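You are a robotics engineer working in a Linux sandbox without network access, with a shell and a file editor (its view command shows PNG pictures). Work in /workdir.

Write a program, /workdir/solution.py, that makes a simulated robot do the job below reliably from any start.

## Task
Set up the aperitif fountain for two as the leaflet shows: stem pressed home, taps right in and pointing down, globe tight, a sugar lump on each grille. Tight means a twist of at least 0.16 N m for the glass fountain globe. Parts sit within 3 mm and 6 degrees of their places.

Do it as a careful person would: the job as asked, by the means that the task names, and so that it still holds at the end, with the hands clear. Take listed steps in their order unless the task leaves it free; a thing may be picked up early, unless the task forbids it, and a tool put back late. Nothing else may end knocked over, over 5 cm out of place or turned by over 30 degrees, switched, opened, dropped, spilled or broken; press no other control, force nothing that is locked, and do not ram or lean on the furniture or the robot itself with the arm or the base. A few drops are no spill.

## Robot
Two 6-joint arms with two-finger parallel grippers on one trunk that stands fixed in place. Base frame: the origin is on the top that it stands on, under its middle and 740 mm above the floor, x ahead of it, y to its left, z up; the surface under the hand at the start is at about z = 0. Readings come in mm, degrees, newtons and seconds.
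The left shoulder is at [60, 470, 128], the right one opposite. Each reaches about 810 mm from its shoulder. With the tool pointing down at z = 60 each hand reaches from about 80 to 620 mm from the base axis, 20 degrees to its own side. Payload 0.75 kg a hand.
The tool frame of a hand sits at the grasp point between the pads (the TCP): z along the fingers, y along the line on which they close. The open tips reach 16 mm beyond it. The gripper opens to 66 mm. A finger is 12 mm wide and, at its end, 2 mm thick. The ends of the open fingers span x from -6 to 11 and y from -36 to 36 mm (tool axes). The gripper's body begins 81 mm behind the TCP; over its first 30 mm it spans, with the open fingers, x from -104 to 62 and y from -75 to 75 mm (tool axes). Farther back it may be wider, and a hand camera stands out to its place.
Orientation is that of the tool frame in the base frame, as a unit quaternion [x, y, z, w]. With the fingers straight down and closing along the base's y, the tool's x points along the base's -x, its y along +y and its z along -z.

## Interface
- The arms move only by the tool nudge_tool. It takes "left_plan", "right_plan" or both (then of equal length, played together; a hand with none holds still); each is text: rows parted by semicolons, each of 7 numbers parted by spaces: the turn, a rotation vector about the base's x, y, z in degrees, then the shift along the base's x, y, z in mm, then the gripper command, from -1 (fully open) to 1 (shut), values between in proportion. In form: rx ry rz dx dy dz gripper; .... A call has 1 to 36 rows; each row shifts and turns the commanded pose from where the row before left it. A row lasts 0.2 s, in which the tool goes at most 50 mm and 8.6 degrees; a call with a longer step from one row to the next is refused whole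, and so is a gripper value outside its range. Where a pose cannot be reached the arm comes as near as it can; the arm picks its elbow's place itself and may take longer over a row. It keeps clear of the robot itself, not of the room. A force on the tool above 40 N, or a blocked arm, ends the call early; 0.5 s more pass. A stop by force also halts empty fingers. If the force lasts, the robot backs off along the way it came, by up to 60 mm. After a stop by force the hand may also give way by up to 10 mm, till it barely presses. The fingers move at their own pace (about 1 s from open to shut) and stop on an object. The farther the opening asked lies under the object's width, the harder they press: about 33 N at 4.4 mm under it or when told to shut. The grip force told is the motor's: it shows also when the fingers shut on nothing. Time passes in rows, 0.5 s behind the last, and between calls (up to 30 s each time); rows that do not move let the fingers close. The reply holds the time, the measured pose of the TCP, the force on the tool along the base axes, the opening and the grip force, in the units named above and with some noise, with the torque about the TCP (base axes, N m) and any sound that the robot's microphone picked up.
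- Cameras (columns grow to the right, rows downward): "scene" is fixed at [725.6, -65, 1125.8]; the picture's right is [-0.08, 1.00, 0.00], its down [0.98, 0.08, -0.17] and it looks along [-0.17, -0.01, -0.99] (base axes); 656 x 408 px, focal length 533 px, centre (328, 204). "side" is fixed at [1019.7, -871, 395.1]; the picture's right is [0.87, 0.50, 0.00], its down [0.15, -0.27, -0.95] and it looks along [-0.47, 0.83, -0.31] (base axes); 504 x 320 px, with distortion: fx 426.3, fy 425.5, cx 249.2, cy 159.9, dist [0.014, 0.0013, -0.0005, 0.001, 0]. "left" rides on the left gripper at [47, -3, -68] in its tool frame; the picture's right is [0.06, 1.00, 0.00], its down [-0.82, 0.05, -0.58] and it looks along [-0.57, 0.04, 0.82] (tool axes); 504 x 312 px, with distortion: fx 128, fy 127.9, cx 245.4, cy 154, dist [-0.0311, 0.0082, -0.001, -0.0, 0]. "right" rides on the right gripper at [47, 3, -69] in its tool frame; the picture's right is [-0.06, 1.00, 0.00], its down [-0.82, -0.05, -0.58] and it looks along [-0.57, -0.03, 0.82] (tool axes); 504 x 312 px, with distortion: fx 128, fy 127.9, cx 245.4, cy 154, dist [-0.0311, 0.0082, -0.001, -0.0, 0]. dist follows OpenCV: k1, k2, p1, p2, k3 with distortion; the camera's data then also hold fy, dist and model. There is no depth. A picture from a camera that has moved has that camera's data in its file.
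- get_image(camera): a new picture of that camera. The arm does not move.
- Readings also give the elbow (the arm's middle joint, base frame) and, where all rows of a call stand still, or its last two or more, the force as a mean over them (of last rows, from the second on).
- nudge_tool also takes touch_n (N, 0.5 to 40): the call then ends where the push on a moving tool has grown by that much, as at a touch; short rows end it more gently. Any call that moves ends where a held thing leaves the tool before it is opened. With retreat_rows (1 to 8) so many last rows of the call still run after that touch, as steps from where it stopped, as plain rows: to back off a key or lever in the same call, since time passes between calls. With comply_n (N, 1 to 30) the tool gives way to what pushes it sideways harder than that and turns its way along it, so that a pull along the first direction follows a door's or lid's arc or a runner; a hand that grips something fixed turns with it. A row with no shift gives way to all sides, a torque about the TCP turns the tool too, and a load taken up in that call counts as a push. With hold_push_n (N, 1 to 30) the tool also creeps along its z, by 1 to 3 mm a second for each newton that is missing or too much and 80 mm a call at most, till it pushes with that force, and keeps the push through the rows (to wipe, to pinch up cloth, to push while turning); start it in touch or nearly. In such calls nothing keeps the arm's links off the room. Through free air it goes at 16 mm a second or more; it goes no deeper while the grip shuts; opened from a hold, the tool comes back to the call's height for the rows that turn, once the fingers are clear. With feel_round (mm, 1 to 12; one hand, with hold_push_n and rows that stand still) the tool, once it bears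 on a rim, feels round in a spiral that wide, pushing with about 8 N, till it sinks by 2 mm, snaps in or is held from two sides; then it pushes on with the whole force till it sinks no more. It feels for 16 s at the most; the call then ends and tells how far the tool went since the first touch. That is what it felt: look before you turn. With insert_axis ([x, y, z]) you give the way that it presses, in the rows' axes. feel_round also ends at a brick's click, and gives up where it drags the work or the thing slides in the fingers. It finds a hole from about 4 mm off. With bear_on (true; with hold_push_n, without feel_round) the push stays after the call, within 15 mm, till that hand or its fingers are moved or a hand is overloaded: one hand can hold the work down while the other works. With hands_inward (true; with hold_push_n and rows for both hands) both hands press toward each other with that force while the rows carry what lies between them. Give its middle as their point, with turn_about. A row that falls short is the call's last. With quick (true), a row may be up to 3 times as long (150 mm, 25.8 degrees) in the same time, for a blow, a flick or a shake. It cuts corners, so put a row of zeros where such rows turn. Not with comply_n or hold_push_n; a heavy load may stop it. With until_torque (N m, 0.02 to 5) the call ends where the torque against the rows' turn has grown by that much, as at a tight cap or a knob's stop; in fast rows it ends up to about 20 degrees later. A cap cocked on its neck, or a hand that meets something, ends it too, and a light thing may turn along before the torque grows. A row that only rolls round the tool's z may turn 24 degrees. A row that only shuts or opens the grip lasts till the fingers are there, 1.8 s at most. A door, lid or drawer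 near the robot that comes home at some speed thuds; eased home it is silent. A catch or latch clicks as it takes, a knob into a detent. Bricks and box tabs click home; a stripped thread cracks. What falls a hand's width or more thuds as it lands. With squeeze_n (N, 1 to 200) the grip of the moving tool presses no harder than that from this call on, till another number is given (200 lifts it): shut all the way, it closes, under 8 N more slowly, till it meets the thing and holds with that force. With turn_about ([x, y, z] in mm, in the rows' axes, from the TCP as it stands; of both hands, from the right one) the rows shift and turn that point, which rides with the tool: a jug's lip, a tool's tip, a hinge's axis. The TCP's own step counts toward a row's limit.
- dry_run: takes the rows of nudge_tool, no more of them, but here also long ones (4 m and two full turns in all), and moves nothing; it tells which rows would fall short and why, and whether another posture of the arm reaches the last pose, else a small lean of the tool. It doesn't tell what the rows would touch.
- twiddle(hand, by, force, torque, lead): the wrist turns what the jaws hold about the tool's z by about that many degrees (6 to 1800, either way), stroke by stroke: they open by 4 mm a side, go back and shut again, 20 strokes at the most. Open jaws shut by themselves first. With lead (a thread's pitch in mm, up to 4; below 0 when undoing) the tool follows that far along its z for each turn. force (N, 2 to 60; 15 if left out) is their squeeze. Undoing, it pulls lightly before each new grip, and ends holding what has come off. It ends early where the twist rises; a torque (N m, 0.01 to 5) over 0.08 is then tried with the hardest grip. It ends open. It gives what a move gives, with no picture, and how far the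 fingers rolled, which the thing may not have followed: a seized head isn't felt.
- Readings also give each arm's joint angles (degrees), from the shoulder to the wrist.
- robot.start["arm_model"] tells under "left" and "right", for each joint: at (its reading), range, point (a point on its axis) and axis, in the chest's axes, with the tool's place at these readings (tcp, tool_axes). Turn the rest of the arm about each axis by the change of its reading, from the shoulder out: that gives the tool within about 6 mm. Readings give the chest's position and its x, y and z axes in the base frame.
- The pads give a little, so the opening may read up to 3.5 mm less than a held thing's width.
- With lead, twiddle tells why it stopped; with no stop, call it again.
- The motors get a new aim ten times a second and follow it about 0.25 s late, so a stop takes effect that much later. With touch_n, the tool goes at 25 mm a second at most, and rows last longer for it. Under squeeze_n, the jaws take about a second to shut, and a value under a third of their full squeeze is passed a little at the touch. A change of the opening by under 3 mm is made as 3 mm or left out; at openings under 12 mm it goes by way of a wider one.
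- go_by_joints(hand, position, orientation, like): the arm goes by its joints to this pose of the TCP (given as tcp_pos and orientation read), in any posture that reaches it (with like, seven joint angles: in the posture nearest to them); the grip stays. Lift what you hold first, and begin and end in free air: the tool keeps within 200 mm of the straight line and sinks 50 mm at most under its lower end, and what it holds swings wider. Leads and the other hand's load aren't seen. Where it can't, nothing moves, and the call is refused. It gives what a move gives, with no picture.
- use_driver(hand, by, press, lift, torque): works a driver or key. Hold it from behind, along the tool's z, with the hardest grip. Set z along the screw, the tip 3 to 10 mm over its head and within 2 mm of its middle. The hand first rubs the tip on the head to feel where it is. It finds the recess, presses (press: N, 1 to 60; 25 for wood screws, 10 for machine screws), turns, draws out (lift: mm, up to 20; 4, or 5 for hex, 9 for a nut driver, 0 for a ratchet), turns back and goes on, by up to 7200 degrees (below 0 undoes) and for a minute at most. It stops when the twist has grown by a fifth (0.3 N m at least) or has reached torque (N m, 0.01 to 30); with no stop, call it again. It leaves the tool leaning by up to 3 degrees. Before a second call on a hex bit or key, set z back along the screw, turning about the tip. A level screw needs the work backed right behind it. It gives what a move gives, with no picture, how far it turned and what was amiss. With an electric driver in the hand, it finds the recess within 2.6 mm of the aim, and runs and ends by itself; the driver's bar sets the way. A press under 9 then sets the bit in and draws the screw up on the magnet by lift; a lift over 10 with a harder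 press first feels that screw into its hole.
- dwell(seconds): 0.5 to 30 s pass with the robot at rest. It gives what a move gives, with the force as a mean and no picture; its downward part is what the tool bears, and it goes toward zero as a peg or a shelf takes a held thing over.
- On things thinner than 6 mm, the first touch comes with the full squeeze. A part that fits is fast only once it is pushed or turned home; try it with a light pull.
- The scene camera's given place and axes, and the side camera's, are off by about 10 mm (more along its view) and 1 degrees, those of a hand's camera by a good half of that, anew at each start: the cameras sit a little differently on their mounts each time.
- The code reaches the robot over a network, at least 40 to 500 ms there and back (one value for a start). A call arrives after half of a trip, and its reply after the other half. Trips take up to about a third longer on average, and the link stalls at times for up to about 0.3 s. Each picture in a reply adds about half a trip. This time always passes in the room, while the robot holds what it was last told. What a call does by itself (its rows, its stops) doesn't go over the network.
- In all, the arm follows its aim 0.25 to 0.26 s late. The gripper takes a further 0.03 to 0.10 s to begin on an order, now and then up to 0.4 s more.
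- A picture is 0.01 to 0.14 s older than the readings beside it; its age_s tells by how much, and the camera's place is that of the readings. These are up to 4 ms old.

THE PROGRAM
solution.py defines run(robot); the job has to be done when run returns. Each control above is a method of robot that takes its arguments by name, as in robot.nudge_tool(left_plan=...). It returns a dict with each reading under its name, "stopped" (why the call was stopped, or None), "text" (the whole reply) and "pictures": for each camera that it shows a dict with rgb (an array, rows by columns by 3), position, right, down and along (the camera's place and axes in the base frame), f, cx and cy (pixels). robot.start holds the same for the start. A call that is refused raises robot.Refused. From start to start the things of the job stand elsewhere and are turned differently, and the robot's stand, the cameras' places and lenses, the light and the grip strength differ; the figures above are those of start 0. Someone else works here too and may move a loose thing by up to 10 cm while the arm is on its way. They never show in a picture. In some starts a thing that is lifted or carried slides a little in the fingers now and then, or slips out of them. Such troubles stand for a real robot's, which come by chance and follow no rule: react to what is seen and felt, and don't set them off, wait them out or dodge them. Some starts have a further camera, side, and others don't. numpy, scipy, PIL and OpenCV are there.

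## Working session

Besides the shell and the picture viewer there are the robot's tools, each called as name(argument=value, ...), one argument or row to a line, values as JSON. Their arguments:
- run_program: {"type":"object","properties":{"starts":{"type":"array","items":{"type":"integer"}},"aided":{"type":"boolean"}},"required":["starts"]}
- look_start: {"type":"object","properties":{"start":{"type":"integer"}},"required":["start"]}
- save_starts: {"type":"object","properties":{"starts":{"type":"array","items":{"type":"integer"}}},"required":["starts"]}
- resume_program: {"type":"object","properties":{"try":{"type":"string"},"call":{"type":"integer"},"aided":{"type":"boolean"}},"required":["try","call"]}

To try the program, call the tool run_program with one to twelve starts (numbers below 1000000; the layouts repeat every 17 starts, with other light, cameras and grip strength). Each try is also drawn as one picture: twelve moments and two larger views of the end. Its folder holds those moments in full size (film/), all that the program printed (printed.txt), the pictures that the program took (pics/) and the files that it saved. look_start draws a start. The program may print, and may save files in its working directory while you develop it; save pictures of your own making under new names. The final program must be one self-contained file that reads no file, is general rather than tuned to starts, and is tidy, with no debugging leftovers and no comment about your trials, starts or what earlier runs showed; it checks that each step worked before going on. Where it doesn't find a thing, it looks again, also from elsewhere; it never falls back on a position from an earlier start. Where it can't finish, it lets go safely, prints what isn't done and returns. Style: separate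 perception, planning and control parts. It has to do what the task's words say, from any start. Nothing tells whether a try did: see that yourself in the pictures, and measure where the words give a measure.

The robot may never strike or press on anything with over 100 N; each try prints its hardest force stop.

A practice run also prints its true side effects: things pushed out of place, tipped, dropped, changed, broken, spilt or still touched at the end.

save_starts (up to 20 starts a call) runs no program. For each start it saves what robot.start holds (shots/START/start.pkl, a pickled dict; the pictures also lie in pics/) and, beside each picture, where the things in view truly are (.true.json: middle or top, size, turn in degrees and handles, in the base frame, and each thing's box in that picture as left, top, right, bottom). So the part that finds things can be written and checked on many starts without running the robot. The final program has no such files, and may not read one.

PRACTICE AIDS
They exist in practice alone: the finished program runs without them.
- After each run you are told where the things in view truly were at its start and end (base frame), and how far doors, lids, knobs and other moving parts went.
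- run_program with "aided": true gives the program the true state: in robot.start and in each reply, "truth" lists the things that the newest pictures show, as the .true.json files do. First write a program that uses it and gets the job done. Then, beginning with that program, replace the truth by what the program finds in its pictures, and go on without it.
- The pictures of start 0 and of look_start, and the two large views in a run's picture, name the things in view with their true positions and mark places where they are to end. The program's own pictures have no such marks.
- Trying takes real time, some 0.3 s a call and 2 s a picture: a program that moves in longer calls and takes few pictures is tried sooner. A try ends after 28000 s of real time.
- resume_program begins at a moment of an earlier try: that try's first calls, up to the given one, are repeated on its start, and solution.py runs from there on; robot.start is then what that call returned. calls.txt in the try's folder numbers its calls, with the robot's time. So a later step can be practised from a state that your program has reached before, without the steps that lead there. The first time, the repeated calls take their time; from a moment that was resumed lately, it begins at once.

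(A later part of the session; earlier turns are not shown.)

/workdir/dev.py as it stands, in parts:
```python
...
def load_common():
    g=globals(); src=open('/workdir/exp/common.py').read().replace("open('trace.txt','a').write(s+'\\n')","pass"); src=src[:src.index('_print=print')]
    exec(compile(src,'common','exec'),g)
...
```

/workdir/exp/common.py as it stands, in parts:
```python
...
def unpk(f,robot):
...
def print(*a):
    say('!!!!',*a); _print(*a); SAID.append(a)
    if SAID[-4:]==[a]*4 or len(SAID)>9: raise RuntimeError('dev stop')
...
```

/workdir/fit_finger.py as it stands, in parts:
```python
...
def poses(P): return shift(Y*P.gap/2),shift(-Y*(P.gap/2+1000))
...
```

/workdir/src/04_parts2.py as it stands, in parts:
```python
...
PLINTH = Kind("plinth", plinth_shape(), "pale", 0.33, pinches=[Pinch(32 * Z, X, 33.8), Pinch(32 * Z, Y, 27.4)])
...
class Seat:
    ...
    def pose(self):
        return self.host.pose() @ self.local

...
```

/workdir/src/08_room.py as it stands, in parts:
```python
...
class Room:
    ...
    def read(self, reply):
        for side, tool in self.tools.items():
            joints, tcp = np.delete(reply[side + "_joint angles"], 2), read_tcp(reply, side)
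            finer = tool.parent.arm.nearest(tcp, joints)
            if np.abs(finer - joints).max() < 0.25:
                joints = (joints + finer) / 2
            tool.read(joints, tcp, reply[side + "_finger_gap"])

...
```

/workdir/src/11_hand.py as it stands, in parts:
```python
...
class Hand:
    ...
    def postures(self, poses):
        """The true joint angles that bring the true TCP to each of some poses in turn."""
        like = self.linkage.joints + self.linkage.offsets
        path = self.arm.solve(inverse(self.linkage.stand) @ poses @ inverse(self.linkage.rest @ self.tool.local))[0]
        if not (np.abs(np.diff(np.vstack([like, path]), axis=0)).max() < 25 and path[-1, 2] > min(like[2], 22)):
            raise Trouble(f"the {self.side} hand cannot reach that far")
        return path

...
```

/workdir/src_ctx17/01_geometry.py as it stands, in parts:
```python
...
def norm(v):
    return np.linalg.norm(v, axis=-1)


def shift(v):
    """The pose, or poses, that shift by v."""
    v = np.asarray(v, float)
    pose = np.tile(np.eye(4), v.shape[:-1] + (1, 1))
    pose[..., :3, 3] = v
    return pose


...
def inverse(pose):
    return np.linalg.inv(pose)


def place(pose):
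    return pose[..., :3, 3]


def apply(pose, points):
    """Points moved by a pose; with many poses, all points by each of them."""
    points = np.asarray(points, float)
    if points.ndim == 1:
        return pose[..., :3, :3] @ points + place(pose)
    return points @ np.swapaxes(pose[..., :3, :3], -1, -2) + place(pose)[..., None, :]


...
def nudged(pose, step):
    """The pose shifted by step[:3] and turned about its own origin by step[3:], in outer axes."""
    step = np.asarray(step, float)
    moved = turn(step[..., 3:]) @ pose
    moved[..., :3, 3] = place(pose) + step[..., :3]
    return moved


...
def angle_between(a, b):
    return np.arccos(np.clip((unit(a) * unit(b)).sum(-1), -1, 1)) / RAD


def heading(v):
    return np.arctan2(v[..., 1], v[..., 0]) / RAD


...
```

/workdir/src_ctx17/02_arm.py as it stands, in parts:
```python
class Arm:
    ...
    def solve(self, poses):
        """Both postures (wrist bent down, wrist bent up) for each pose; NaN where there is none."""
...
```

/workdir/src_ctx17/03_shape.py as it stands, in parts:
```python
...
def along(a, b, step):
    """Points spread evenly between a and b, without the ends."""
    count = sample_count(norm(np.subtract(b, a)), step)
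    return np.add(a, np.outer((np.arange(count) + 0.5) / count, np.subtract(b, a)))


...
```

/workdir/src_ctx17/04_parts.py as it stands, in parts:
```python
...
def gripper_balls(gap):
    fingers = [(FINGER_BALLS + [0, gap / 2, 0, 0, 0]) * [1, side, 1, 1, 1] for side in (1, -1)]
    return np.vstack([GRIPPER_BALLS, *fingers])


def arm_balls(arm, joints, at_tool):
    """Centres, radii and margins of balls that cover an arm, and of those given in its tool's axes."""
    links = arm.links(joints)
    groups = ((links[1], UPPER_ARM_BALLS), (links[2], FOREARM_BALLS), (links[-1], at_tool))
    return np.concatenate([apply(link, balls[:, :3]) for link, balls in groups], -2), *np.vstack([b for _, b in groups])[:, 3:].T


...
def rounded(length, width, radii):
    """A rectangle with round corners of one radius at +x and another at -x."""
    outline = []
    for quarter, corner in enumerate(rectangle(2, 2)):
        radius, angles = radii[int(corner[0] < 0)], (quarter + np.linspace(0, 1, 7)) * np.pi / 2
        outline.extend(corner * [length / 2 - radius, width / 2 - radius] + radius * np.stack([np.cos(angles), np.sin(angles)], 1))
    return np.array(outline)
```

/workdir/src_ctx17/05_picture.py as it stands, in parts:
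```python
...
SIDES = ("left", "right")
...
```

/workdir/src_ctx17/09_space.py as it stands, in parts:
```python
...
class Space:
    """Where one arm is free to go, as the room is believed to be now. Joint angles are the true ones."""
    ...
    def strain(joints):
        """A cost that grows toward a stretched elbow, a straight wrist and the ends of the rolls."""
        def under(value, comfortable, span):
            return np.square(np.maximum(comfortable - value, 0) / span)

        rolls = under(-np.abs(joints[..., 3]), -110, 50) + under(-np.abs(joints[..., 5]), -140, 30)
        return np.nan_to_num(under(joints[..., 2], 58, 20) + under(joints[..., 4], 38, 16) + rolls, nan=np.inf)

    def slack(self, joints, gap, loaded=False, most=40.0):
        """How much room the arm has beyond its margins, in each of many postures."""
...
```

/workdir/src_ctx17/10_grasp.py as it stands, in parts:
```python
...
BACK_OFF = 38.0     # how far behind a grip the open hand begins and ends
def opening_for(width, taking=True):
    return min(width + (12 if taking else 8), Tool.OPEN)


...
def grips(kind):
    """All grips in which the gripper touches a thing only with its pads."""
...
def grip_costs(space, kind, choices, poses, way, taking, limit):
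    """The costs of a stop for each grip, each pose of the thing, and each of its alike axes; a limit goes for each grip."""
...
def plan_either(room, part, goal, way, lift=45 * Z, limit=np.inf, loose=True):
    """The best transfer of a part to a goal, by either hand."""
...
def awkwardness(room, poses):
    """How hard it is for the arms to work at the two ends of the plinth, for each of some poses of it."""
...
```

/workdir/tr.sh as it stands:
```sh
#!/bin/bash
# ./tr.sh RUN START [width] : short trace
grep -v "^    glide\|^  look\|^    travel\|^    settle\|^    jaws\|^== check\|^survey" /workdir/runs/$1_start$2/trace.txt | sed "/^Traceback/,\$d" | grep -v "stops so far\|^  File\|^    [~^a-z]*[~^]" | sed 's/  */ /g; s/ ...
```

```bash
cd /workdir && sed -n 300,420p src/12_job.py
```

```text
    def bring(self, hand, part, seat, most_cost):
        """Carries a part to before its seat, anew if it turns in the fingers; tells whether it can go in as it is held."""
        for _ in range(3):
            cost, _, alike = plan_leaving(self.room, hand.side, part, seat.pose()[None], approach(seat))
            if cost > most_cost:
                break
            if FITS[part.kind].thread:
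                grip, sweep = plan_stroke(Space(self.room, hand.side, alone=True), seat.pose(), inverse(part.local)[None], approach(seat), 30)
                alike = inverse(grip @ part.local) if sweep else alike
            self.hold(hand, part, part.pose() @ alike)
            planned = part.local
            hand.travel(seat.holding(part, FITS[part.kind].depth + HOVER), 30)
            self.check_hold(hand, part, most_turn=180)
            if distance(part.local, planned)[1] < 7:
                return True
        return False

    def line_up(self, hand, part, seat, height, aside=0, tolerance=0.7, turning=True):
        """Brings the tip of a held part to some height before its place."""
        fit = FITS[part.kind]
        goal, tip, now = seat.holding(part, height, aside), apply(part.local, fit.tip), hand.tool.pose()
        weights = (np.eye(3) - 0.75 * np.outer(fit.way, fit.way)) @ inverse(seat.pose())[:3, :3]
        hand.settle(goal if turning else shift(apply(goal, tip) - apply(now, tip)) @ now, tolerance, tip, weights, 5)

    def watch(self, hand, part, seat, lines):
        """Brings the other hand's camera to see the mouth of a seat across some earlier lines of sight."""
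        fit = FITS[part.kind]
        mouth = apply(seat.pose(), fit.tip + fit.way * (fit.depth + 8))
        own = mouth - place(self.room.cameras[hand.side].pose())
        lines.append(self.view(OTHER[hand.side], mouth, 115, [seat.way(), (lines or [own])[-1]], keep_off=22, but=part))

    def measure(self, hand, part, seat, lines):
        """Sees a held part and the plinth with both hands' cameras, if need be from elsewhere."""
        for left in (2, 1, 0):
            pictures = self.check_hold(hand, part, across=True)
            missing = [body for body in (part, self.plinth) if not any(picture.shows(body) for picture in pictures)]
            if not missing:
                return
            if not left:
                raise Trouble(f"the {missing[0].kind.name} is not where it should be")
            self.watch(hand, part, seat, lines)

    def insert(self, hand, part, seat):
        """Tries places round the likeliest one till a part goes into its seat."""
        fit, lines = FITS[part.kind], []
        hand.glide(seat.holding(part, fit.depth + 11))
        for count, peck in enumerate(apply(frame(np.zeros(3), fit.way, Y), self.PECKS)):
            if count % 4 == 0:
                self.watch(hand, part, seat, lines)
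            if count == 0:
                self.measure(hand, part, seat, lines)
                self.line_up(hand, part, seat, fit.depth + 5, tolerance=1.2)
            self.measure(hand, part, seat, lines)
            self.line_up(hand, part, seat, fit.depth + 3, peck)
            hand.press(seat.holding(part, fit.inside - 1.5, peck), seat.way(), apply(part.local, fit.tip), fit.probe, lead=2)
            if seat.height(part) < fit.inside:
                if fit.loose:
                    self.centre(hand, part, seat, lines)
                else:
                    self.press_home(hand, part, seat)
                if fit.deep and not seat.snapped:
                    hand.relax()
                    self.measure(hand, part, seat, lines)
                if seat.snapped or seat.height(part) < fit.thread + 4 and norm(seat.aside(part)) < 5.5:
                    return
            hand.relax()
            hand.glide(seat.holding(part, fit.depth + 7), 4)
            self.jolted(seat)
        raise Trouble(f"the {part.kind.name} does not go in")

    def centre(self, hand, part, seat, lines):
        """Holds a part that nothing guides just over the middle of its seat."""
        hand.relax()
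        for _ in range(4):
            self.measure(hand, part, seat, lines)
            if norm(seat.aside(part)) < 0.7 and seat.height(part) < 2.5:
                break
            self.line_up(hand, part, seat, 1.2, tolerance=0.5, turning=False)

    def jolted(self, seat):
        """Allows for what a touch may have done to the plinth and to a tap in its socket."""
        self.plinth.loosen([0.5, 0.5, 0, 0, 0, 0.3])
        if seat.host.kind is TAP:
            seat.host.loosen([0.3] * 3 + [0.7] * 3, seat.host.pose())

    def press_home(self, hand, part, seat):
        """Pushes a part to the end of its seat, and listens for its snap."""
        fit, aside = FITS[part.kind], seat.aside(part)
        if part.kind is KEY:    # it takes its tap along, which has some play, to over the middle of the glass
            in_plinth = inverse(self.plinth.pose()) @ seat.pose()
            aside = aside * X - np.clip(in_plinth[1, 3], -2, 2) * in_plinth[1, :3]
        hand.press(seat.holding(part, -fit.beyond, aside), seat.way(), apply(part.local, fit.tip), fit.force, lead=3)
        seat.snapped = fit.snaps and bool(hand.heard)
        self.jolted(seat)

    def drag(self, transfer):
        """Slides the plinth over the table by its socket, bearing some of its weight, till it twists in the fingers."""
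        hand, plinth, force = self.take(self.plinth, transfer), self.plinth, 5
        hand.push_point, hand.weight = hand.pinch, FITS[PLINTH].weight
        for _ in range(12):
            before, rest = plinth.pose(), difference(transfer.goal, plinth.pose()) * [1, 1, 0, 0, 0, 1]
            size = max(norm(rest[:2]), 2 * abs(rest[5]))
            if size < 7 or hand.tool.gap > transfer.width + 4.5:
                break
            step = rest * min(1, 25 / size)
            hand.push = force * rest[:3] / size
            hand.glide(flattened(nudged(before, step)) @ inverse(plinth.local), 8, free=False)
            plinth.loosen([1, 1, 1, 1, 1, 5], plinth.pose() @ shift(32 * Z))
            self.look(hand.side)
            force += 3 * (distance(plinth.pose(), before)[0] < 0.6 * norm(step[:2]))
        self.release_plinth(hand)

    def release_plinth(self, hand):
        hand.weight = 0
        hand.relax()
        hand.set_jaws(opening_for(hand.tool.gap))
        self.plinth.reset(None, flattened(self.plinth.pose()), [4, 4, 0.3, 0.1, 0.1, 5])
        self.look(hand.side)
        hand.back_off()
        self.look(hand.side)
```

```bash
cd /workdir && ./tr.sh 044 144 170 | head -120; ls runs/044_start144/ck | head -40; cat dev.py | head -60
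```

```text
 slow plan_plinth 6s
drag left 0.43 [-100. -20. 30.]
!!!! Trouble: the plinth is not where it was.
 slow plan_plinth 9s
 fit 18 stem True 0.67 [377, 389, 19] 112 88 est [373.25 391.6 20.59] 111.71 87.45
 fit 18 tap True 0.57 [500, 408, 18] 134 15 est [496.13 410.45 18.76] 135.88 15.56
choose stem left cost 2.17 width 14.40 tilt 80.01 xup -0.98
lifted 28 stem [ 0.1 -0. -1. -0.5 -0. -0.5] 0.47 [377, 390, 62] 112 88 est [373.04 392.93 63.79] 112.18 88.85
 measured 34 [601, 73, 122] 0 2 est [599.62 78.84 124.37] 0.86 0.90
 measured 37 [600, 73, 124] 0 1 est [599.13 79.46 126.23] 0.16 0.46
 pressed 42 left 8.20 push 4.50 
 measured 46 [599, 72, 122] 0 1 est [598.87 78.96 124.23] 0.41 0.47
 pressed 50 left 8.30 push 4.50 
 measured 54 [599, 74, 125] 0 1 est [598.84 80.66 127.38] 0.75 0.05
 pressed 60 left 8.60 push 4.50 
 measured 64 [599, 73, 124] 0 1 est [598.26 79.39 126.84] 0.19 0.66
 pressed 69 left 8.78 push 4.50 
 REFIT 74 stem [ 0.3 0. 0.5 0.9 -0.7 0.2]
 measured 74 [599, 73, 123] 0 1 est [598.29 77.71 125.39] -0.80 0.11
 pressed 80 left -0.60 push 0 
 # 88 ['heard: snap']
 pressed 88 left 14.16 push 20 snap
home 88 [ 1.35 0.52 0.16 0.24 -0.56 -0.17] True
inside 88 [ 1.35 0.52 0.16 0.24 -0.56 -0.17]
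CONFIRM 93 stem True [-0. 0.1 0.2 0.1 -0. -1.1] [600, 76, 104] 1 0 plinth [600, 76, 19] 1.00
 fit 98 glass True 0.53 [588, 304, 49] -179 0 est [585.46 307.68 48.09] 2.90 0.67
 fit 103 glass True 0.34 [635, -301, 49] 1 0 est [ 634.73 -296.43 50.15] 1.86 0.40
 fit 103 grille True 0.98 [609, -212, 16] 86 0 est [ 609.21 -206.99 16.27] -9.20 2.60
 fit 103 lump True 0.81 [562, -372, 9] -12 90 est [ 562.83 -370.12 8.41] -9.11 86.44
 slow plan_detour 8s
 slow plan_detour 7s
 slow plan_pairing 17s
choose glass left cost 0 width 51.70 tilt 40.04 xup 0.64
lifted 113 glass [ 0.2 1.1 -0.8 0.3 0.5 0.1] 0.40 [587, 303, 93] -179 0 est [584.74 306.41 94.41] -12.33 0.08
 measured 119 [530, 74, 75] -168 1 est [528.23 77.51 75.7 ] 1.04 0.24
 measured 122 [531, 74, 71] -167 0 est [528.73 77.26 71.14] 1.32 0.64
 pressed 126 left 0.06 push 1.50 
 pressed 128 left 6.05 push 1.50 
home 128 [ 0.5 -2.35 1.05 -0.62 -0.27 0.2 ] False
inside 128 [ 0.5 -2.35 1.05 -0.62 -0.27 0.2 ]
CONFIRM 133 glass True [-0.2 -0.5 0.2 0.5 -0.5 0. ] [530, 74, 61] -168 0 plinth [600, 76, 19] 1.00
 slow plan_detour 7s
 slow plan_pairing 7s
choose glass right cost 30 width 51.70 tilt 40 xup -0.64
lifted 142 glass [-0.4 -0.3 0.6 0.3 -1. 0. ] 0.50 [635, -300, 93] 1 0 est [ 635.08 -295.94 93.14] 1.88 1.10
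 # 143 ['stopped in row 11 (right hand): the held thing left the tool; the commanded pose is now the measured one']
!!!! Trouble: a thing slipped out of the fingers.
 slow fit_lying 5s
 fit 153 glass False None [636, -435, 25] 40 88 est [ 560.87 -425.83 41.02] 0.16 0.01
 slow fit_lying 4s
 fit 157 glass False None [636, -435, 25] 40 88 est [ 520.23 -492.29 27.94] -3.87 85.84
 fit 164 glass True 0.53 [636, -435, 25] 40 88 est [ 636.53 -431.23 28.36] 149.72 88.54
 fit 164 lump True None [562, -372, 9] -12 90 est [ 562.14 -370.45 11.37] 167.01 88.32
 slow plan_detour 7s
 slow plan_pairing 7s
choose glass right cost 30.51 width 51.70 tilt 80 xup -0.98
lifted 174 glass [ 0.2 -0.6 -0.3 0.2 0.2 -0. ] 0.38 [637, -434, 67] 41 89 est [ 637.2 -428.49 69.59] -135.30 87.86
 pressed 181 left 9.23 push 1.50 
put down 184 [528, -472, 63] 88 2 est [ 531.73 -468.42 44.23] -0.16 0.45
 fit 188 glass True 0.34 [529, -473, 41] 88 0 est [ 530.3 -471.96 41.04] 8.86 0.82
 slow plan_detour 8s
 slow plan_pairing 8s
choose glass right cost 30 width 51.70 tilt 40 xup -0.64
lifted 198 glass [-0.5 -0.4 -0.1 0.6 -0.3 0. ] 0.48 [529, -474, 86] 88 0 est [ 529.57 -471.24 86.51] -5.97 0.81
 pressed 206 left 6.86 push 1.50 
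put down 209 [529, -471, 64] 94 0 est [ 531.63 -467.6 41.66] -0.15 0.33
 fit 213 glass True 0.37 [530, -470, 41] 94 0 est [ 530.9 -468.97 41.6 ] 2.80 1.13
 slow plan_detour 7s
 slow plan_pairing 8s
choose glass right cost 30 width 51.70 tilt 40 xup -0.64
lifted 222 glass [ 0.1 0.6 -0.1 -0.2 -1.3 -0. ] 0.52 [532, -471, 87] 93 1 est [ 532.42 -468.74 87.86] 3.25 1.24
 pressed 230 left 7.02 push 1.50 
put down 233 [529, -472, 64] 90 1 est [ 531.32 -466.99 41.92] -0.38 0.41
 fit 237 glass True 0.36 [530, -469, 41] 89 0 est [ 530.42 -468.47 41.84] 3.59 1.37
 slow plan_detour 8s
 slow plan_pairing 9s
choose glass right cost 30 width 51.70 tilt 40 xup -0.64
lifted 246 glass [-0.4 -0.6 0.2 -0.2 -0.6 -0. ] 0.48 [530, -469, 87] 90 0 est [ 530.94 -467.09 86.96] 3.89 0.77
 pressed 254 left 6.36 push 1.50 
put down 257 [530, -471, 64] 86 0 est [ 531.63 -467.12 41.26] -0.20 0.41
 fit 261 glass True 0.39 [531, -470, 41] 86 0 est [ 530.9 -469.08 41.48] -4.02 2.27
 slow plan_detour 16s
 slow plan_pairing 16s
choose glass right cost 30 width 51.70 tilt 40 xup -0.64
lifted 269 glass [ 0.5 0.6 -0.7 -0.2 -0.2 -0. ] 0.48 [530, -470, 86] 85 0 est [ 530.89 -467.92 86.18] -4.09 0.73
 pressed 278 left 6.35 push 1.50 
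put down 281 [530, -471, 65] 90 1 est [ 531.37 -468.7 41.24] -0.49 0.45
 fit 285 glass True 0.37 [530, -471, 41] 89 0 est [ 530.97 -470.53 41.35] -4.95 2.07
 slow plan_detour 20s
 slow plan_pairing 21s
choose glass right cost 30 width 51.70 tilt 40 xup -0.64
lifted 293 glass [ 0.2 0.9 0.4 -0.2 -0.5 -0.1] 0.49 [531, -471, 87] 89 0 est [ 532.28 -469.34 87.17] -4.56 0.92
 pressed 301 left 6.43 push 1.50 
put down 304 [529, -471, 65] 94 1 est [ 531.61 -468.42 41.33] -0.36 0.11
 fit 308 glass True 0.37 [531, -471, 41] 93 0 est [ 531.46 -469.57 41.61] 0.04 0.73
 slow plan_detour 8s
 slow plan_pairing 9s
choose glass right cost 30 width 51.70 tilt 40 xup -0.64
lifted 316 glass [ 0.8 1.3 2. -0.5 0.2 -0.1] 0.56 [532, -471, 84] 91 1 est [ 532.18 -469.95 85. ] -0.49 0.48
 pressed 324 left 6.62 push 1.50 
put down 327 [531, -470, 65] 91 1 est [ 531.49 -467.91 41.42] -0.29 0.11
 fit 331 glass True 0.41 [531, -470, 41] 91 0 est [ 531.14 -469.69 41.32] 1.20 2.00
 slow plan_detour 19s
 slow plan_pairing 20s
choose glass right cost 30 width 51.70 tilt 40 xup -0.64
lifted 340 glass [ 0.1 0.4 -0.5 -0.7 -0.1 -0. ] 0.50 [531, -470, 86] 91 0 est [ 531.07 -468.74 86.14] 0.31 0.07
 pressed 348 left 6.11 push 1.50 
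put down 351 [529, -471, 64] 90 0 est [ 532.09 -467.46 41.11] -0.50 0.47
 fit 355 glass True 0.40 [531, -470, 41] 90 0 est [ 532.24 -469.7 41.2 ] 0.69 2.61
 slow plan_detour 17s
 slow plan_pairing 18s
choose glass right cost 30 width 51.70 tilt 40 xup -0.64
lifted 363 glass [ 0.1 0.7 0.4 -0.8 -0.5 -0. ] 0.48 [532, -470, 86] 90 0 est [ 533.03 -468.49 86.24] 0.36 0.89
 pressed 371 left 6.79 push 1.50 
put down 374 [530, -470, 64] 90 1 est [ 531.41 -467.49 41.69] -0.05 0.22
 fit 378 glass True 0.36 [531, -469, 41] 89 0 est [ 531.47 -468.69 41.69] 1.68 1.49
 slow plan_detour 9s
 slow plan_pairing 10s
choose glass right cost 30 width 51.70 tilt 40 xup -0.64
lifted 386 glass [-0.2 -0.5 0.2 0.5 -0.6 -0. ] 0.51 [531, -469, 86] 90 0 est [ 531.9 -467.97 86.89] 1.87 1.07
0007_next.pkl
0009_recover.pkl
0014_next.pkl
0093_next.pkl
0133_next.pkl
0143_recover.pkl
0149_next.pkl
0184_next.pkl
0209_next.pkl
0233_next.pkl
0257_next.pkl
0281_next.pkl
0304_next.pkl
0327_next.pkl
0351_next.pkl
0374_next.pkl
0397_next.pkl
0420_next.pkl
0443_next.pkl
0467_next.pkl
0490_next.pkl
0513_next.pkl
0536_next.pkl
0558_next.pkl
0581_next.pkl
0604_next.pkl
0626_next.pkl
0653_next.pkl
0677_next.pkl
0701_next.pkl
0726_next.pkl
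0753_next.pkl
0776_next.pkl
0798_next.pkl
0822_next.pkl
0851_next.pkl
0873_next.pkl
0896_next.pkl
0923_next.pkl
0948_next.pkl
import glob,pickle,sys,time,json,os
for _f in sorted(glob.glob('/workdir/src/[0-9][0-9]_*.py')): exec(compile(open(_f).read(),_f,'exec'))
np.set_printoptions(precision=2,suppress=True,linewidth=200)
def load(p): return pickle.load(open(p,'rb'))
def start_of(s): return load(f'/workdir/shots/{s}/start.pkl')
def sheet(tiles,cols,fn='/workdir/v/a.jpg'):
    tiles=list(tiles)
    while len(tiles)%cols: tiles.append(tiles[0]*0)
    cv2.imwrite(fn,np.vstack([np.hstack(tiles[i:i+cols]) for i in range(0,len(tiles),cols)]),[1,88])
def zoom(P,uv,half,size,marks=(),gamma=0.85,label=''):
    size=np.broadcast_to(size,2); k=size[0]/(2*half); M=np.array([[k,0,size[0]/2-uv[0]*k],[0,k,size[1]/2-uv[1]*k]])
    im=cv2.warpAffine(P.rgb[...,::-1],M,tuple(int(s) for s in size),flags=cv2.INTER_CUBIC)
    im=np.ascontiguousarray((255*(np.clip(im,0,255)/255.)**gamma).astype(np.uint8))
    for pts,col in marks:
        for p in np.asarray(pts).reshape(-1,2)@M[:,:2].T+M[:,2]:
            if np.all(np.abs(p)<5000): cv2.circle(im,(int(p[0]*16),int(p[1]*16)),18,col,-1,cv2.LINE_AA,4)
    cv2.putText(im,str(label),(4,16),0,0.5,(0,0,255),1)
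    return im
def tcp_read(r,h):
    T=shift(r[h+'_tcp_pos']); T[:3,:3]=Rotation.from_quat(r[h+'_orientation']).as_matrix(); return T
def load_common():
    g=globals(); src=open('/workdir/exp/common.py').read().replace("open('trace.txt','a').write(s+'\\n')","pass"); src=src[:src.index('_print=print')]
    exec(compile(src,'common','exec'),g)
def snaps(run): return sorted(glob.glob(f'/workdir/runs/{run}/st/*.z'))
def snap(run,n): return unsnap(max(f for f in snaps(run) if int(f.split('/')[-1][:4])<=n))
```

```bash
cd /workdir && export OMP_NUM_THREADS=1 && cat > t1.py <<'E'
exec(open('/workdir/dev.py').read()); load_common()
n,w=unpk('runs/044_start144/ck/0014_next.pkl',None)
room=w.room; pl=w.plinth
print(place(pl.pose()), heading(pl.pose()[:2,0]), 'placed',w.plinth_placed,w.drags)
steps = np.array(list(itertools.product(range(-120, 21, 20), range(-80, 81, 20), [0], [0], [0], range(-90, 91, 15))), float)
outline = np.column_stack([rounded(250, 120, (45, 29)), np.full(28, 4)])
rim = np.vstack([along(a, b, 8) for a, b in zip(outline, np.roll(outline, 1, 0))])
obstacles = Space(room, "left", [pl], alone=True).obstacles
def clearance(step):
    points = apply(nudged(pl.pose(), step), np.vstack([rim, rim + 14 * Z]))
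    return min(shape.clearance(apply(inverse(pose), points)).min() for shape, pose in obstacles)
print('clear0',clearance(np.zeros(6)))
wanted = min(clearance(np.zeros(6)) - 1, 10)
steps = np.array([step for step in steps if all(clearance(share * step) > wanted for share in np.linspace(1, 0, 7)[:-1])])
print(len(steps))
goals = nudged(pl.pose(), steps)
aw=awkwardness(room, goals)
costs = aw + 0.6 * steps.any(1) + norm(steps) / 120
print('stay',costs[~steps.any(1)])
for i in np.argsort(costs)[:12]:
    plan = plan_either(room, pl, goals[i], 0 * Z, 0 * Z, 60)
    print(steps[i],aw[i].round(2),costs[i].round(2),plan.side,round(plan.cost,2))
for b in room.bodies: print(b.kind.name,place(b.pose()).round(),b.known)
for s,p in room.clutter: print('clutter',place(p))
E
python3 t1.py; cat src/09_space.py
```

```text
[599.42  80.4   -0.  ] 0.8977048049842654 placed True 2
clear0 71.59906
349
stay [8.]
[-120.    0.    0.    0.    0.   30.] 0.53 2.16 None 60
[-100.    0.    0.    0.    0.   45.] 2.02 3.54 None 60
[-100.   20.    0.    0.    0.   45.] 2.05 3.58 None 60
[-80.  20.   0.   0.   0.  45.] 2.24 3.63 None 60
[-100.   20.    0.    0.    0.   60.] 2.05 3.64 None 60
[-80.  20.   0.   0.   0.  60.] 2.19 3.64 None 60
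[-120.   20.    0.    0.    0.   30.] 2.02 3.67 None 60
[-120.   20.    0.    0.    0.   45.] 2.0 3.68 None 60
[-100.   20.    0.    0.    0.   30.] 2.21 3.7 None 60
[-120.   20.    0.    0.    0.   60.] 2.0 3.73 None 60
[-100.   20.    0.    0.    0.   75.] 2.1 3.76 None 60
[-80.   0.   0.   0.   0.  45.] 2.42 3.78 None 60
stem board [510. 394.  -0.] True
globe board [ 515. -199.   -0.] True
plinth [599.  80.  -0.] True
leaflet [267.  97.   0.] True
grille [632. 492.  15.] True
grille [ 609. -207.    8.] True
stem [299. 364.  23.] True
globe [ 418. -134.    8.] True
tap [515. 396.  25.] True
tap [ 541. -172.   37.] True
glass [569. 305.  19.] True
glass [ 631. -295.   11.] True
sugar lump [592. 569.   6.] True
sugar lump [ 564. -361.   16.] True
key [ 518. -265.    8.] True
key [569. 443.  17.] True
clutter [0. 0. 0.]


# ======================================================================================
# Planning
# ======================================================================================

class Space:
    """Where one arm is free to go, as the room is believed to be now. Joint angles are the true ones."""

    def __init__(self, room, side, ignored=(), alone=False):
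        self.side, self.tool = side, room.tools[side]
        self.arm = copy.copy(self.tool.parent.arm)
        self.arm.shoulder = apply(self.tool.parent.stand, self.arm.shoulder)
        self.joints = self.tool.parent.joints + self.tool.parent.offsets
        self.load, self.weight = np.zeros((0, 5)), 0
        self.obstacles, self.failed_grips = room.clutter + room.suspect, room.failed_grips
        for body in room.bodies:
            if body.parent is self.tool:
                self.load = np.column_stack([apply(body.local, body.kind.balls[:, :3]), body.kind.balls[:, 3:]])
                self.weight = FITS[body.kind].weight
            elif body not in ignored and body.known:
                self.obstacles.append((body.shape, body.pose()))
        if not alone:
            self.obstacles.append(room.arm_as_balls(OTHER[side], gripper_balls(room.tools[OTHER[side]].gap)))

    def postures(self, poses):
        """The joint angles for tool poses, well away from limits and singularities; else NaN."""
        joints = self.arm.solve(poses)[0]
        good = np.all((joints > self.arm.limits[:, 0] + 9) & (joints < self.arm.limits[:, 1] - 9), -1)
        return np.where((good & (joints[..., 2] > 31) & (joints[..., 4] > 17))[..., None], joints, np.nan)

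    @staticmethod
    def strain(joints):
        """A cost that grows toward a stretched elbow, a straight wrist and the ends of the rolls."""
        def under(value, comfortable, span):
            return np.square(np.maximum(comfortable - value, 0) / span)

        rolls = under(-np.abs(joints[..., 3]), -110, 50) + under(-np.abs(joints[..., 5]), -140, 30)
        return np.nan_to_num(under(joints[..., 2], 58, 20) + under(joints[..., 4], 38, 16) + rolls, nan=np.inf)

    def slack(self, joints, gap, loaded=False, most=40.0):
        """How much room the arm has beyond its margins, in each of many postures."""
        flat = np.reshape(joints, (-1, 6))
        result, reached = np.full(len(flat), -np.inf), np.flatnonzero(~np.isnan(flat[:, 0]))
        at_tool = np.vstack([gripper_balls(gap), self.load]) if loaded else gripper_balls(gap)
        for chunk in np.array_split(reached, 1 + len(reached) // 400) if len(reached) else ():
            centres, radii, margins = arm_balls(self.arm, flat[chunk], at_tool)
            keep_off = np.broadcast_to(radii + margins, centres.shape[:-1])
            off_its_base = norm((centres - self.arm.shoulder)[..., :2]) - np.where(np.arange(len(radii))[::-1] < len(at_tool), 90, -np.inf)
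            free = np.minimum(np.minimum(centres[..., 2], off_its_base) - keep_off, most)
            for shape, pose in self.obstacles:
                near = norm(centres - apply(pose, shape.middle)) - shape.radius - keep_off < free
                if near.any():
                    room = shape.clearance(apply(inverse(pose), centres[near])) - keep_off[near]
                    free[near] = np.minimum(free[near], room)
            result[chunk] = free.min(1)
        return result.reshape(np.shape(joints)[:-1])

    def swept(self, poses):
        """The room that the arm takes up in some tool poses, as an obstacle."""
        joints = self.postures(poses)
        centres, radii, margins = arm_balls(self.arm, joints[~np.isnan(joints[:, 0])], gripper_balls(Tool.OPEN))
        return Balls(centres.reshape(-1, 3), np.tile(radii + margins, len(centres))), np.eye(4)

    def _passable(self, starts, ends, gap, wanted):
        """Whether straight joint moves keep clear; wanted gives the slack needed for each TCP pose."""
        count = int(np.clip(np.abs(ends - starts).max() / 2.5, 4, 45))
        path = starts + np.linspace(0, 1, count + 1)[1:, None, None] * (ends - starts)
        return np.all(self.slack(path, gap, True, 25) >= wanted(self.arm.tcp(path)), 0)

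    def route(self, stations, gap):
        """Postures, straight between which the arm and its load get from station to station; None if there are none."""
        legs = [None if np.isnan(ends).any() else self._leg(np.array(ends), gap) for ends in itertools.pairwise(stations)]
        return sum(legs, []) if all(legs) else None

    def _leg(self, ends, gap):
        """A way between two postures: with room to spare if that can be, and without swaying a load, which might then slip."""
        tools, slacks, random = self.arm.tcp(ends), self.slack(ends, gap, True) - 2, np.random.default_rng(0)
        ups = tools[:, 2, :3]
        for most_sway, (comfort, growth) in itertools.product((16, 180) if self.weight else (180,), ((22, 0.25), (9, 0.1))):
            def wanted(tcp):
                sway = (angle_between(tcp[..., None, 2, :3], ups).sum(-1) - angle_between(*ups)) / 2
                near_an_end = (slacks + growth * norm(place(tcp)[..., None, :] - place(tools))).min(-1)
                return np.where(sway > most_sway, np.inf, np.minimum(comfort, near_an_end))

            if self._passable(ends[:1], ends[1:], gap, wanted)[0]:
                return [ends[1]]
            for spread in (0.4, 1, 1.6):
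                shares = random.uniform(0, 1, (60, 1))
                strays = spread * random.normal([0, -14, 0, 0, 0, 0], [12, 12, 16, 18, 16, 18], (60, 6))
                poses = self.arm.tcp(ends[0] + shares * (ends[1] - ends[0]) + strays)
                if most_sway < 180:
                    up = np.einsum("nij,nj->ni", poses[:, :3, :3], ups[0] + shares * (ups[1] - ups[0]))
                    wrists = place(poses) - self.arm.tool * poses[:, :3, 2]
                    poses = turn_about(wrists, unit(np.cross(up, Z)), angle_between(up, Z)) @ poses
                vias = self.postures(poses)
                vias = vias[self.slack(vias, gap, True) > comfort]
                if not len(vias):
                    continue
                cost = norm((vias[:, None] - ends) * [2, 2, 1.5, 1, 1, 0.7])
                leaving, arriving = (np.flatnonzero(self._passable(end[None], vias, gap, wanted)) for end in ends)
                pairs = sorted(itertools.product(leaving, arriving),
                               key=lambda p: cost[p[0], 0] + cost[p[1], 1] + 1.5 * norm(vias[p[0]] - vias[p[1]]))
                for a, b in pairs[:12]:
                    if a == b or self._passable(vias[[a]], vias[[b]], gap, wanted)[0]:
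                        return [vias[a], vias[b], ends[1]]
        return None

    def views(self, point, reach, keep_off):
        """Postures in which the hand's camera sees a point from that far, and the directions it looks in."""
        tilts = [(0, 0)] + list(itertools.product((18, 34, 50, 66, 80), range(0, 360, 30)))
        turns = np.array([turn(Z, bearing) @ turn(Y, 180 - tilt) @ turn(Z, roll)
                          for tilt, bearing in tilts for roll in range(0, 360, 30)])
        aim = unit([-0.22, 0, 1])
        joints = self.postures(shift(point) @ turns @ shift(-EYE - reach * aim))
        good = self.slack(joints, Tool.OPEN, True) > keep_off
        return joints[good], turns[good, :3, :3] @ aim


def plan_view(room, side, point, reach, earlier=(), keep_off=12, but=None, wishes=None):
    """The best posture to see a point from, and its line of sight: unlike earlier ones, or else like one of some wishes."""
    space = Space(room, side)
    blockers = [(shape, inverse(at)) for shape, at in room.blockers(side, but)]
    around_it = point + 14 * np.vstack([np.eye(3), -np.eye(3), np.zeros((2, 3))])
    best = (np.inf, None, None)
    for more in range(0, 150, 30):
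        if more / 25 > best[0]:
            break
        joints, sights = space.views(point, reach + more, keep_off)
        costs = space.strain(joints) + norm(joints - space.joints) / 200 + more / 25
        if wishes is None:
            costs += angle_between(sights, -Z) / (45 if len(earlier) else 25)
        else:
            costs += np.square(angle_between(sights[:, None], wishes).min(1) / 11)
        if but is not None and but.shape.glassy:
            costs += 2 * (angle_between(sights, -Z) > 58)
        for line in earlier:
            costs += 6 * np.square(sights @ unit(line)) ** 2
        for i in np.argsort(costs)[:30]:
            if costs[i] < best[0]:
                eye, near = point - sights[i] * (reach + more), around_it - sights[i] * 24
                hidden = np.any([shape.hides(apply(at, eye), apply(at, near)) for shape, at in blockers], 0)
                best = min(best, (costs[i] + 6 * hidden.mean(), joints[i], sights[i]), key=lambda view: view[0])
    return best[1:]
```

```bash
cd /workdir && ls runs/044_start144/ runs/044_start144/pics | head -40
```

```text
runs/044_start144/:
calls.txt
ck
film
film.png
log.pkl
ov
pics
printed.txt
solution.py
st
trace.txt

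runs/044_start144/pics:
000_left.json
000_left.png
000_right.json
000_right.png
000_scene.json
000_scene.png
000_side.json
000_side.png
003_left.json
003_left.png
004_right.json
004_right.png
006_scene.json
006_scene.png
007_left.json
007_left.png
008_right.json
008_right.png
012_left.json
012_left.png
017_scene.json
017_scene.png
018_scene.json
018_scene.png
021_left.json
021_left.png
```

```bash
cd /workdir && grep -n "PLINTH" src/0[3-9]*.py | head -20; grep -n -i -A14 "^PLINTH" src/04_parts*.py | head -60; export OMP_NUM_THREADS=1; cat >> t1.py <<'E'
g=grips(PLINTH); print(len(g.poses), np.unique(g.widths), np.unique(g.middles,axis=0))
for side in SIDES:
    sp=Space(room,side,[pl],alone=True)
    c=grip_costs(sp,PLINTH,g,pl.pose()[None],0*Z,True,60)[:,0]
    print(side,c.shape,np.sort(c.min(1))[:8])
    tools=pl.pose()@PLINTH.alike@g.poses[:,None]
    j=sp.postures(tools); print(np.isfinite(j[...,0]).sum(), np.sort(sp.strain(j).ravel())[:8])
    jj=sp.arm.solve(tools)[0]; print(np.nanmax(jj[...,2]))
    print(np.unique(angle_between(tools[...,:3,2],-Z).round()))
E
python3 t1.py | tail -10
```

```text
src/04_parts2.py:93:PLINTH = Kind("plinth", plinth_shape(), "pale", 0.33, pinches=[Pinch(32 * Z, X, 33.8), Pinch(32 * Z, Y, 27.4)])
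src/04_parts2.py:110:FLAT = (PLINTH, *BOARDS)
src/04_parts2.py:145:        PLINTH: Fit(Z, 0 * Z, 0, 0, 0, 0, 0, 200, 6)}
src/04_parts2.py:206:STEPS = ((STEM, PLINTH, [shift(20.3 * Z)]),
src/04_parts2.py:207:         (GLASS, PLINTH, shift([[RING_X, 0, SLAB], [-RING_X, 0, SLAB]])),
src/04_parts2.py:208:         (GRILLE, PLINTH, shift([[RING_X, 0, 94.5], [-RING_X, 0, 94.5]])),
src/04_parts2.py:209:         (LUMP, PLINTH, shift([[RING_X, 0, 110], [-RING_X, 0, 110]])),
src/08_room.py:117:            half, top = ((125, 60), SLAB) if body.kind is PLINTH else ((145, 135), BOARD_TOP)
src/08_room.py:192:            plinth = self.picture.covered([(body.shape, body.pose()) for body in self.room.of_kind(PLINTH)], 2)
src/04_parts2.py:93:PLINTH = Kind("plinth", plinth_shape(), "pale", 0.33, pinches=[Pinch(32 * Z, X, 33.8), Pinch(32 * Z, Y, 27.4)])
src/04_parts2.py-94-BOARDS = (Kind("stem board", board_shape(1), "blue"), Kind("globe board", board_shape(-1), "blue"))
src/04_parts2.py-95-LEAFLET = Kind("leaflet", leaflet_shape(), "pale")
src/04_parts2.py-96-STEM = Kind("stem", stem_shape(), "pale", 0.35, [Y], [X, Z], alike=HALF_TURN,
src/04_parts2.py-97-            pinches=around(101 * Z, Z, X, 14.4, 0, range(0, 180, 15)) + [Pinch(144 * Z, X, 44, 0.7), Pinch(144 * Z, Y, 24.8, 0.7)])
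src/04_parts2.py-98-GLASS = Kind("glass", glass_shape(), "green", 0.22, [Z], [leaning(15), X],
src/04_parts2.py-99-             [Pinch(69 * Z, Y, 51.7), Pinch(44 * Z, Y, 47, 6), Pinch(2 * Z, Y, 48, 10)], ROUND)
src/04_parts2.py-100-GRILLE = Kind("grille", grille_shape(), "pale", 0.42, [Z], [leaning(17)], [Pinch(12 * Z, Y, 58.4)], ROUND)
src/04_parts2.py-101-LUMP = Kind("sugar lump", Shape(1.5).box(27, 18, -5.8, 5.8), "pale", 0.45, [Z], [Y, X],
src/04_parts2.py-102-            [Pinch(3.5 * Z, Y, 18), Pinch(3.5 * Z, X, 27, 0.2)], turn([0 * Z, X, Y, Z], 180))
src/04_parts2.py-103-TAP = Kind("tap", tap_shape(), "brass", 0.35, [Y, -Y, leaning(15)], [Z, -Z],
src/04_parts2.py-104-           around(23 * X, X, Y, 11.3, 0.2, range(0, 180, 15))
src/04_parts2.py-105-           + [pinch for angle in range(-45, 46, 15) for pinch in around([BARREL_X, 0, 1.5], Z, Y, 20, (angle / 42) ** 2, [angle])])
src/04_parts2.py-106-KEY = Kind("key", key_shape(), "dark", 0.33, [[0.3, 1, 0], [-0.3, 1, 0]], [Z, Y, -Z], alike=HALF_TURN,
src/04_parts2.py-107-           pinches=around(24 * Z, Z, Y, 14, 0, (-15, 0, 15)) + [Pinch(25.2 * Z, X, 27, 0.3)]
clutter [0. 0. 0.]
114 [27.4 33.8] [[ 0.  0. 32.]]
left (114, 1) [inf inf inf inf inf inf inf inf]
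15 [0.   0.   0.   0.   0.   0.   0.   0.09]
68.27682653518342
[ 0. 10. 20. 30. 40. 50. 60. 70.]
right (114, 1) [inf inf inf inf inf inf inf inf]
0 [inf inf inf inf inf inf inf inf]
nan
[ 0. 10. 20. 30. 40. 50. 60. 70.]/workdir/t1.py:32: RuntimeWarning: All-NaN slice encountered
  jj=sp.arm.solve(tools)[0]; print(np.nanmax(jj[...,2]))
```

```bash
cd /workdir && grep -n -A22 "def plinth_shape" src/04_parts.py; export OMP_NUM_THREADS=1; cat > t2.py <<'E'
exec(open('/workdir/dev.py').read()); load_common()
n,w=unpk('runs/044_start144/ck/0014_next.pkl',None)
room=w.room; pl=w.plinth
g=grips(PLINTH)
for side in SIDES:
    sp=Space(room,side,[pl],alone=True)
    tools=(pl.pose()@PLINTH.alike@g.poses[:,None])[:,0]
    j=sp.postures(tools); ok=np.isfinite(j[...,0])
    jb=sp.postures(tools@shift(-BACK_OFF*Z))
    for i in np.flatnonzero(ok):
        print(side,i,g.widths[i],tools[i,:3,2].round(2),j[i].round(),sp.slack(j[i],opening_for(g.widths[i])).round(1),jb[i].round(),sp.slack(jb[i],opening_for(g.widths[i])).round(1))
    jj=sp.arm.solve(tools)[0]
    print(np.isfinite(jj[:,0]).sum())
print(room.failed_grips, room.suspect)
print([ (s.radius, s.middle) for s,p in room.clutter])
E
python3 t2.py
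```

```text
left 65 27.4 [ 0.77  0.01 -0.64] [  45.   51.   60.  -54.   43. -102.] -32.9 [ 47.  45.  68. -55.  44. -99.] -29.5
left 66 27.4 [ 0.77  0.01 -0.64] [ 45.  51.  60. -53.  43.  78.] -32.3 [ 47.  44.  68. -55.  44.  81.] -28.8
left 67 27.4 [ 0.64  0.01 -0.77] [ 43.  54.  50. -35.  51.  60.] -31.2 [ 45.  47.  57. -36.  52.  62.] -27.7
left 68 27.4 [ 0.5   0.01 -0.87] [ 41.  61.  32. -21.  66.  47.] -32.4 [ 42.  54.  39. -22.  66.  48.] -29.7
left 86 27.4 [ 0.5   0.01 -0.87] [  41.   59.   35.  -22.   64. -132.] -32.1 [  42.   53.   41.  -22.   65. -131.] -29.3
left 87 27.4 [ 0.64  0.01 -0.77] [  43.   53.   51.  -35.   51. -119.] -31.2 [  45.   47.   58.  -36.   51. -117.] -27.7
left 88 27.4 [ 0.77  0.01 -0.64] [  45.   51.   61.  -54.   43. -101.] -32.6 [ 47.  44.  68. -55.  44. -98.] -29.0
left 89 27.4 [ 0.87  0.01 -0.5 ] [ 47.  51.  67. -75.  41. -81.] -35.6 [ 49.  45.  75. -77.  43. -77.] -32.9
left 90 27.4 [ 0.77  0.01 -0.64] [ 45.  50.  61. -53.  43.  78.] -32.0 [ 47.  44.  68. -55.  44.  81.] -28.4
left 91 27.4 [ 0.64  0.01 -0.77] [ 43.  53.  51. -35.  51.  60.] -30.9 [ 45.  46.  57. -36.  52.  62.] -27.3
left 92 27.4 [ 0.5   0.01 -0.87] [ 41.  60.  33. -21.  66.  47.] -32.1 [ 42.  53.  40. -22.  66.  48.] -29.4
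left 110 27.4 [ 0.5   0.01 -0.87] [  41.   59.   35.  -22.   64. -132.] -31.8 [  43.   52.   42.  -22.   65. -131.] -29.0
left 111 27.4 [ 0.64  0.01 -0.77] [  43.   52.   52.  -35.   51. -119.] -30.9 [  45.   46.   59.  -36.   51. -117.] -27.3
left 112 27.4 [ 0.77  0.01 -0.64] [  45.   50.   62.  -54.   43. -101.] -32.2 [ 47.  44.  69. -55.  44. -98.] -28.6
left 113 27.4 [ 0.87  0.01 -0.5 ] [ 47.  50.  68. -76.  41. -80.] -35.4 [ 50.  44.  76. -77.  43. -77.] -32.5
32
0
[] []
[(np.float64(157.00356056734734), array([ 337.38, -450.46,   47.5 ]))]
```

View /workdir/runs/044_start144/pics/017_scene.png

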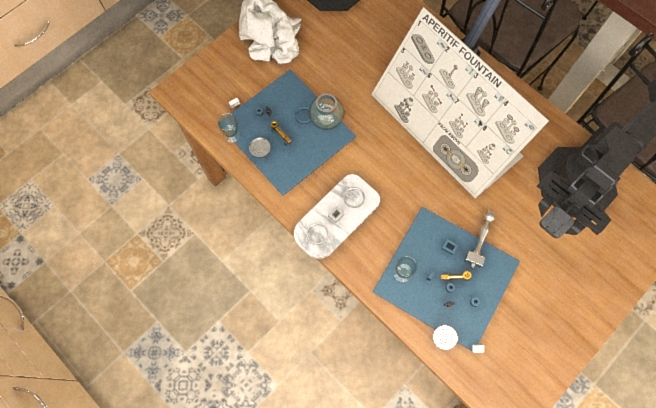

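```bash
cd /workdir && export OMP_NUM_THREADS=1; cat >> t2.py <<'E'
sp=Space(room,'left',[pl],alone=True)
tools=(pl.pose()@PLINTH.alike@g.poses[:,None])[:,0]
j=sp.postures(tools)
obs=list(sp.obstacles)
names=['clutter']*len(room.clutter)+[b.kind.name for b in room.bodies if b is not pl and b.known]
for nme,o in zip(names,obs):
    sp.obstacles=[o]; print(nme,place(o[1]).round(),sp.slack(j[[66,67,68,89]],40).round(1))
sp.obstacles=[]
c,r,m=arm_balls(sp.arm,j[[66]],gripper_balls(40))
print(np.column_stack([c[0],r,m])[:16].round())
E
python3 t2.py | tail -36; grep -n -A25 "def plinth_shape" src/04*.py;  grep -n -A14 "def leaflet_shape" src/04*.py
```

```text
32
0
[] []
[(np.float64(157.00356056734734), array([ 337.38, -450.46,   47.5 ]))]
clutter [0. 0. 0.] [ 22.1  21.7  21.4 -16.7]
stem board [510. 394.  -0.] [ 22.1  21.7  21.4 -16.7]
globe board [ 515. -199.   -0.] [ 22.1  21.7  21.4 -16.7]
leaflet [267.  97.   0.] [-32.3 -31.2 -32.4 -35.6]
grille [632. 492.  15.] [ 22.1  21.7  21.4 -16.7]
grille [ 609. -207.    8.] [ 22.1  21.7  21.4 -16.7]
stem [299. 364.  23.] [ 22.1  21.7  21.4 -16.7]
globe [ 418. -134.    8.] [ 22.1  21.7  21.4 -16.7]
tap [515. 396.  25.] [ 22.1  21.7  21.4 -16.7]
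tap [ 541. -172.   37.] [ 22.1  21.7  21.4 -16.7]
glass [569. 305.  19.] [ 22.1  21.7  21.4 -16.7]
glass [ 631. -295.   11.] [ 22.1  21.7  21.4 -16.7]
sugar lump [592. 569.   6.] [ 22.1  21.7  21.4 -16.7]
sugar lump [ 564. -361.   16.] [ 22.1  21.7  21.4 -16.7]
key [ 518. -265.    8.] [ 22.1  21.7  21.4 -16.7]
key [569. 443.  17.] [ 22.1  21.7  21.4 -16.7]
[[ 89. 391. 172.  30.  11.]
 [112. 369. 189.  30.  11.]
 [135. 346. 206.  30.  11.]
 [157. 324. 223.  30.  11.]
 [180. 302. 240.  30.  11.]
 [202. 279. 256.  30.  11.]
 [225. 257. 273.  30.  11.]
 [126. 428. 172.  30.  11.]
 [149. 406. 189.  30.  11.]
 [171. 383. 206.  30.  11.]
 [194. 361. 223.  30.  11.]
 [216. 338. 240.  30.  11.]
 [239. 316. 256.  30.  11.]
 [262. 294. 273.  30.  11.]
 [273. 246. 257.  34.  15.]
 [297. 222. 244.  34.  15.]]
src/04_parts2.py:7:def plinth_shape():
src/04_parts2.py-8-    shape = Shape(2.0).prism(rounded(250, 120, (45, 29)), 0, SLAB).box(33.8, 27.4, SLAB, SOCKET_TOP)
src/04_parts2.py-9-    shape.mouth(rectangle(21, 15), shift(Z * SOCKET_TOP))
src/04_parts2.py-10-    for side in (1, -1):
src/04_parts2.py-11-        shape.turned([(0, SLAB), (28.8, SLAB), (28.1, 24.4), (0, 24.4)], shift(X * side * RING_X))
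src/04_parts2.py-12-        shape.mouth(circle(25.1, 40), shift([side * RING_X, 0, 24.4]))
src/04_parts2.py-13-    return shape
src/04_parts2.py-14-
src/04_parts2.py-15-
src/04_parts2.py-16-def board_shape(side):
src/04_parts2.py-17-    """The board for the stem (side 1) or for the globe (side -1) with the holders on it."""
src/04_parts2.py-18-    shape = Shape(3.0).box(290, 270, 0, BOARD_TOP).box(9.5, 19.6, BOARD_TOP, 29, shift([-36.7 * side, -25, 0]))
src/04_parts2.py-19-    for x in (20, 90):
src/04_parts2.py-20-        shape.turned([(11, BOARD_TOP), (11, 22), (0, 22)], shift([x * side, -25, 0]))
src/04_parts2.py-21-    if side > 0:
src/04_parts2.py-22-        return shape.box(34, 28, BOARD_TOP, 21.5, shift([-30, 70, 0]))
src/04_parts2.py-23-    return shape.turned([(26, BOARD_TOP), (26, 13.7), (0, 13.7)], shift(65 * Y))
src/04_parts2.py-24-
src/04_parts2.py-25-
src/04_parts2.py-26-def leaflet_shape():
src/04_parts2.py-27-    """The leaning card, from the middle of its lower edge; x points out of its face."""
src/04_parts2.py-28-    shape = Shape(8.0, bevels=apply(turn(Y, -27), SPOKES)).box(4, 420, 0, 297, turn(Y, -27) @ shift(-2 * X))
src/04_parts2.py-29-    return shape.solid([(x, y, z) for y in (-210, 210) for x, z in ((-5, 0), (-140, 262), (-195, 0))], opaque=False)
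src/04_parts2.py-30-
src/04_parts2.py-31-
src/04_parts2.py-32-def stem_shape():
src/04_parts2.py:26:def leaflet_shape():
src/04_parts2.py-27-    """The leaning card, from the middle of its lower edge; x points out of its face."""
src/04_parts2.py-28-    shape = Shape(8.0, bevels=apply(turn(Y, -27), SPOKES)).box(4, 420, 0, 297, turn(Y, -27) @ shift(-2 * X))
src/04_parts2.py-29-    return shape.solid([(x, y, z) for y in (-210, 210) for x, z in ((-5, 0), (-140, 262), (-195, 0))], opaque=False)
src/04_parts2.py-30-
src/04_parts2.py-31-
src/04_parts2.py-32-def stem_shape():
src/04_parts2.py-33-    shape = Shape(1.5).box(20, 13.4, 2, 18.2).box(2 * HEAD_END, 24.8, 132.2, HEAD_TOP)
src/04_parts2.py-34-    shape.turned([(0, 18.2), (17, 18.2), (17, 22.4), (7.5, 30.3), (8, 40), (12.4, 55.2), (7.15, 86.6),
src/04_parts2.py-35-                  (7.25, 100), (7.05, 117.5), (12, 132.2)]).turned([(5, HEAD_TOP), (5, 167), (0, 167)])
src/04_parts2.py-36-    for side in (1, -1):
src/04_parts2.py-37-        shape.mouth(rectangle(11.7, 11.7), frame([side * HEAD_END, 0, TAP_HEIGHT], side * X, Z))
src/04_parts2.py-38-    return shape
src/04_parts2.py-39-
src/04_parts2.py-40-
```

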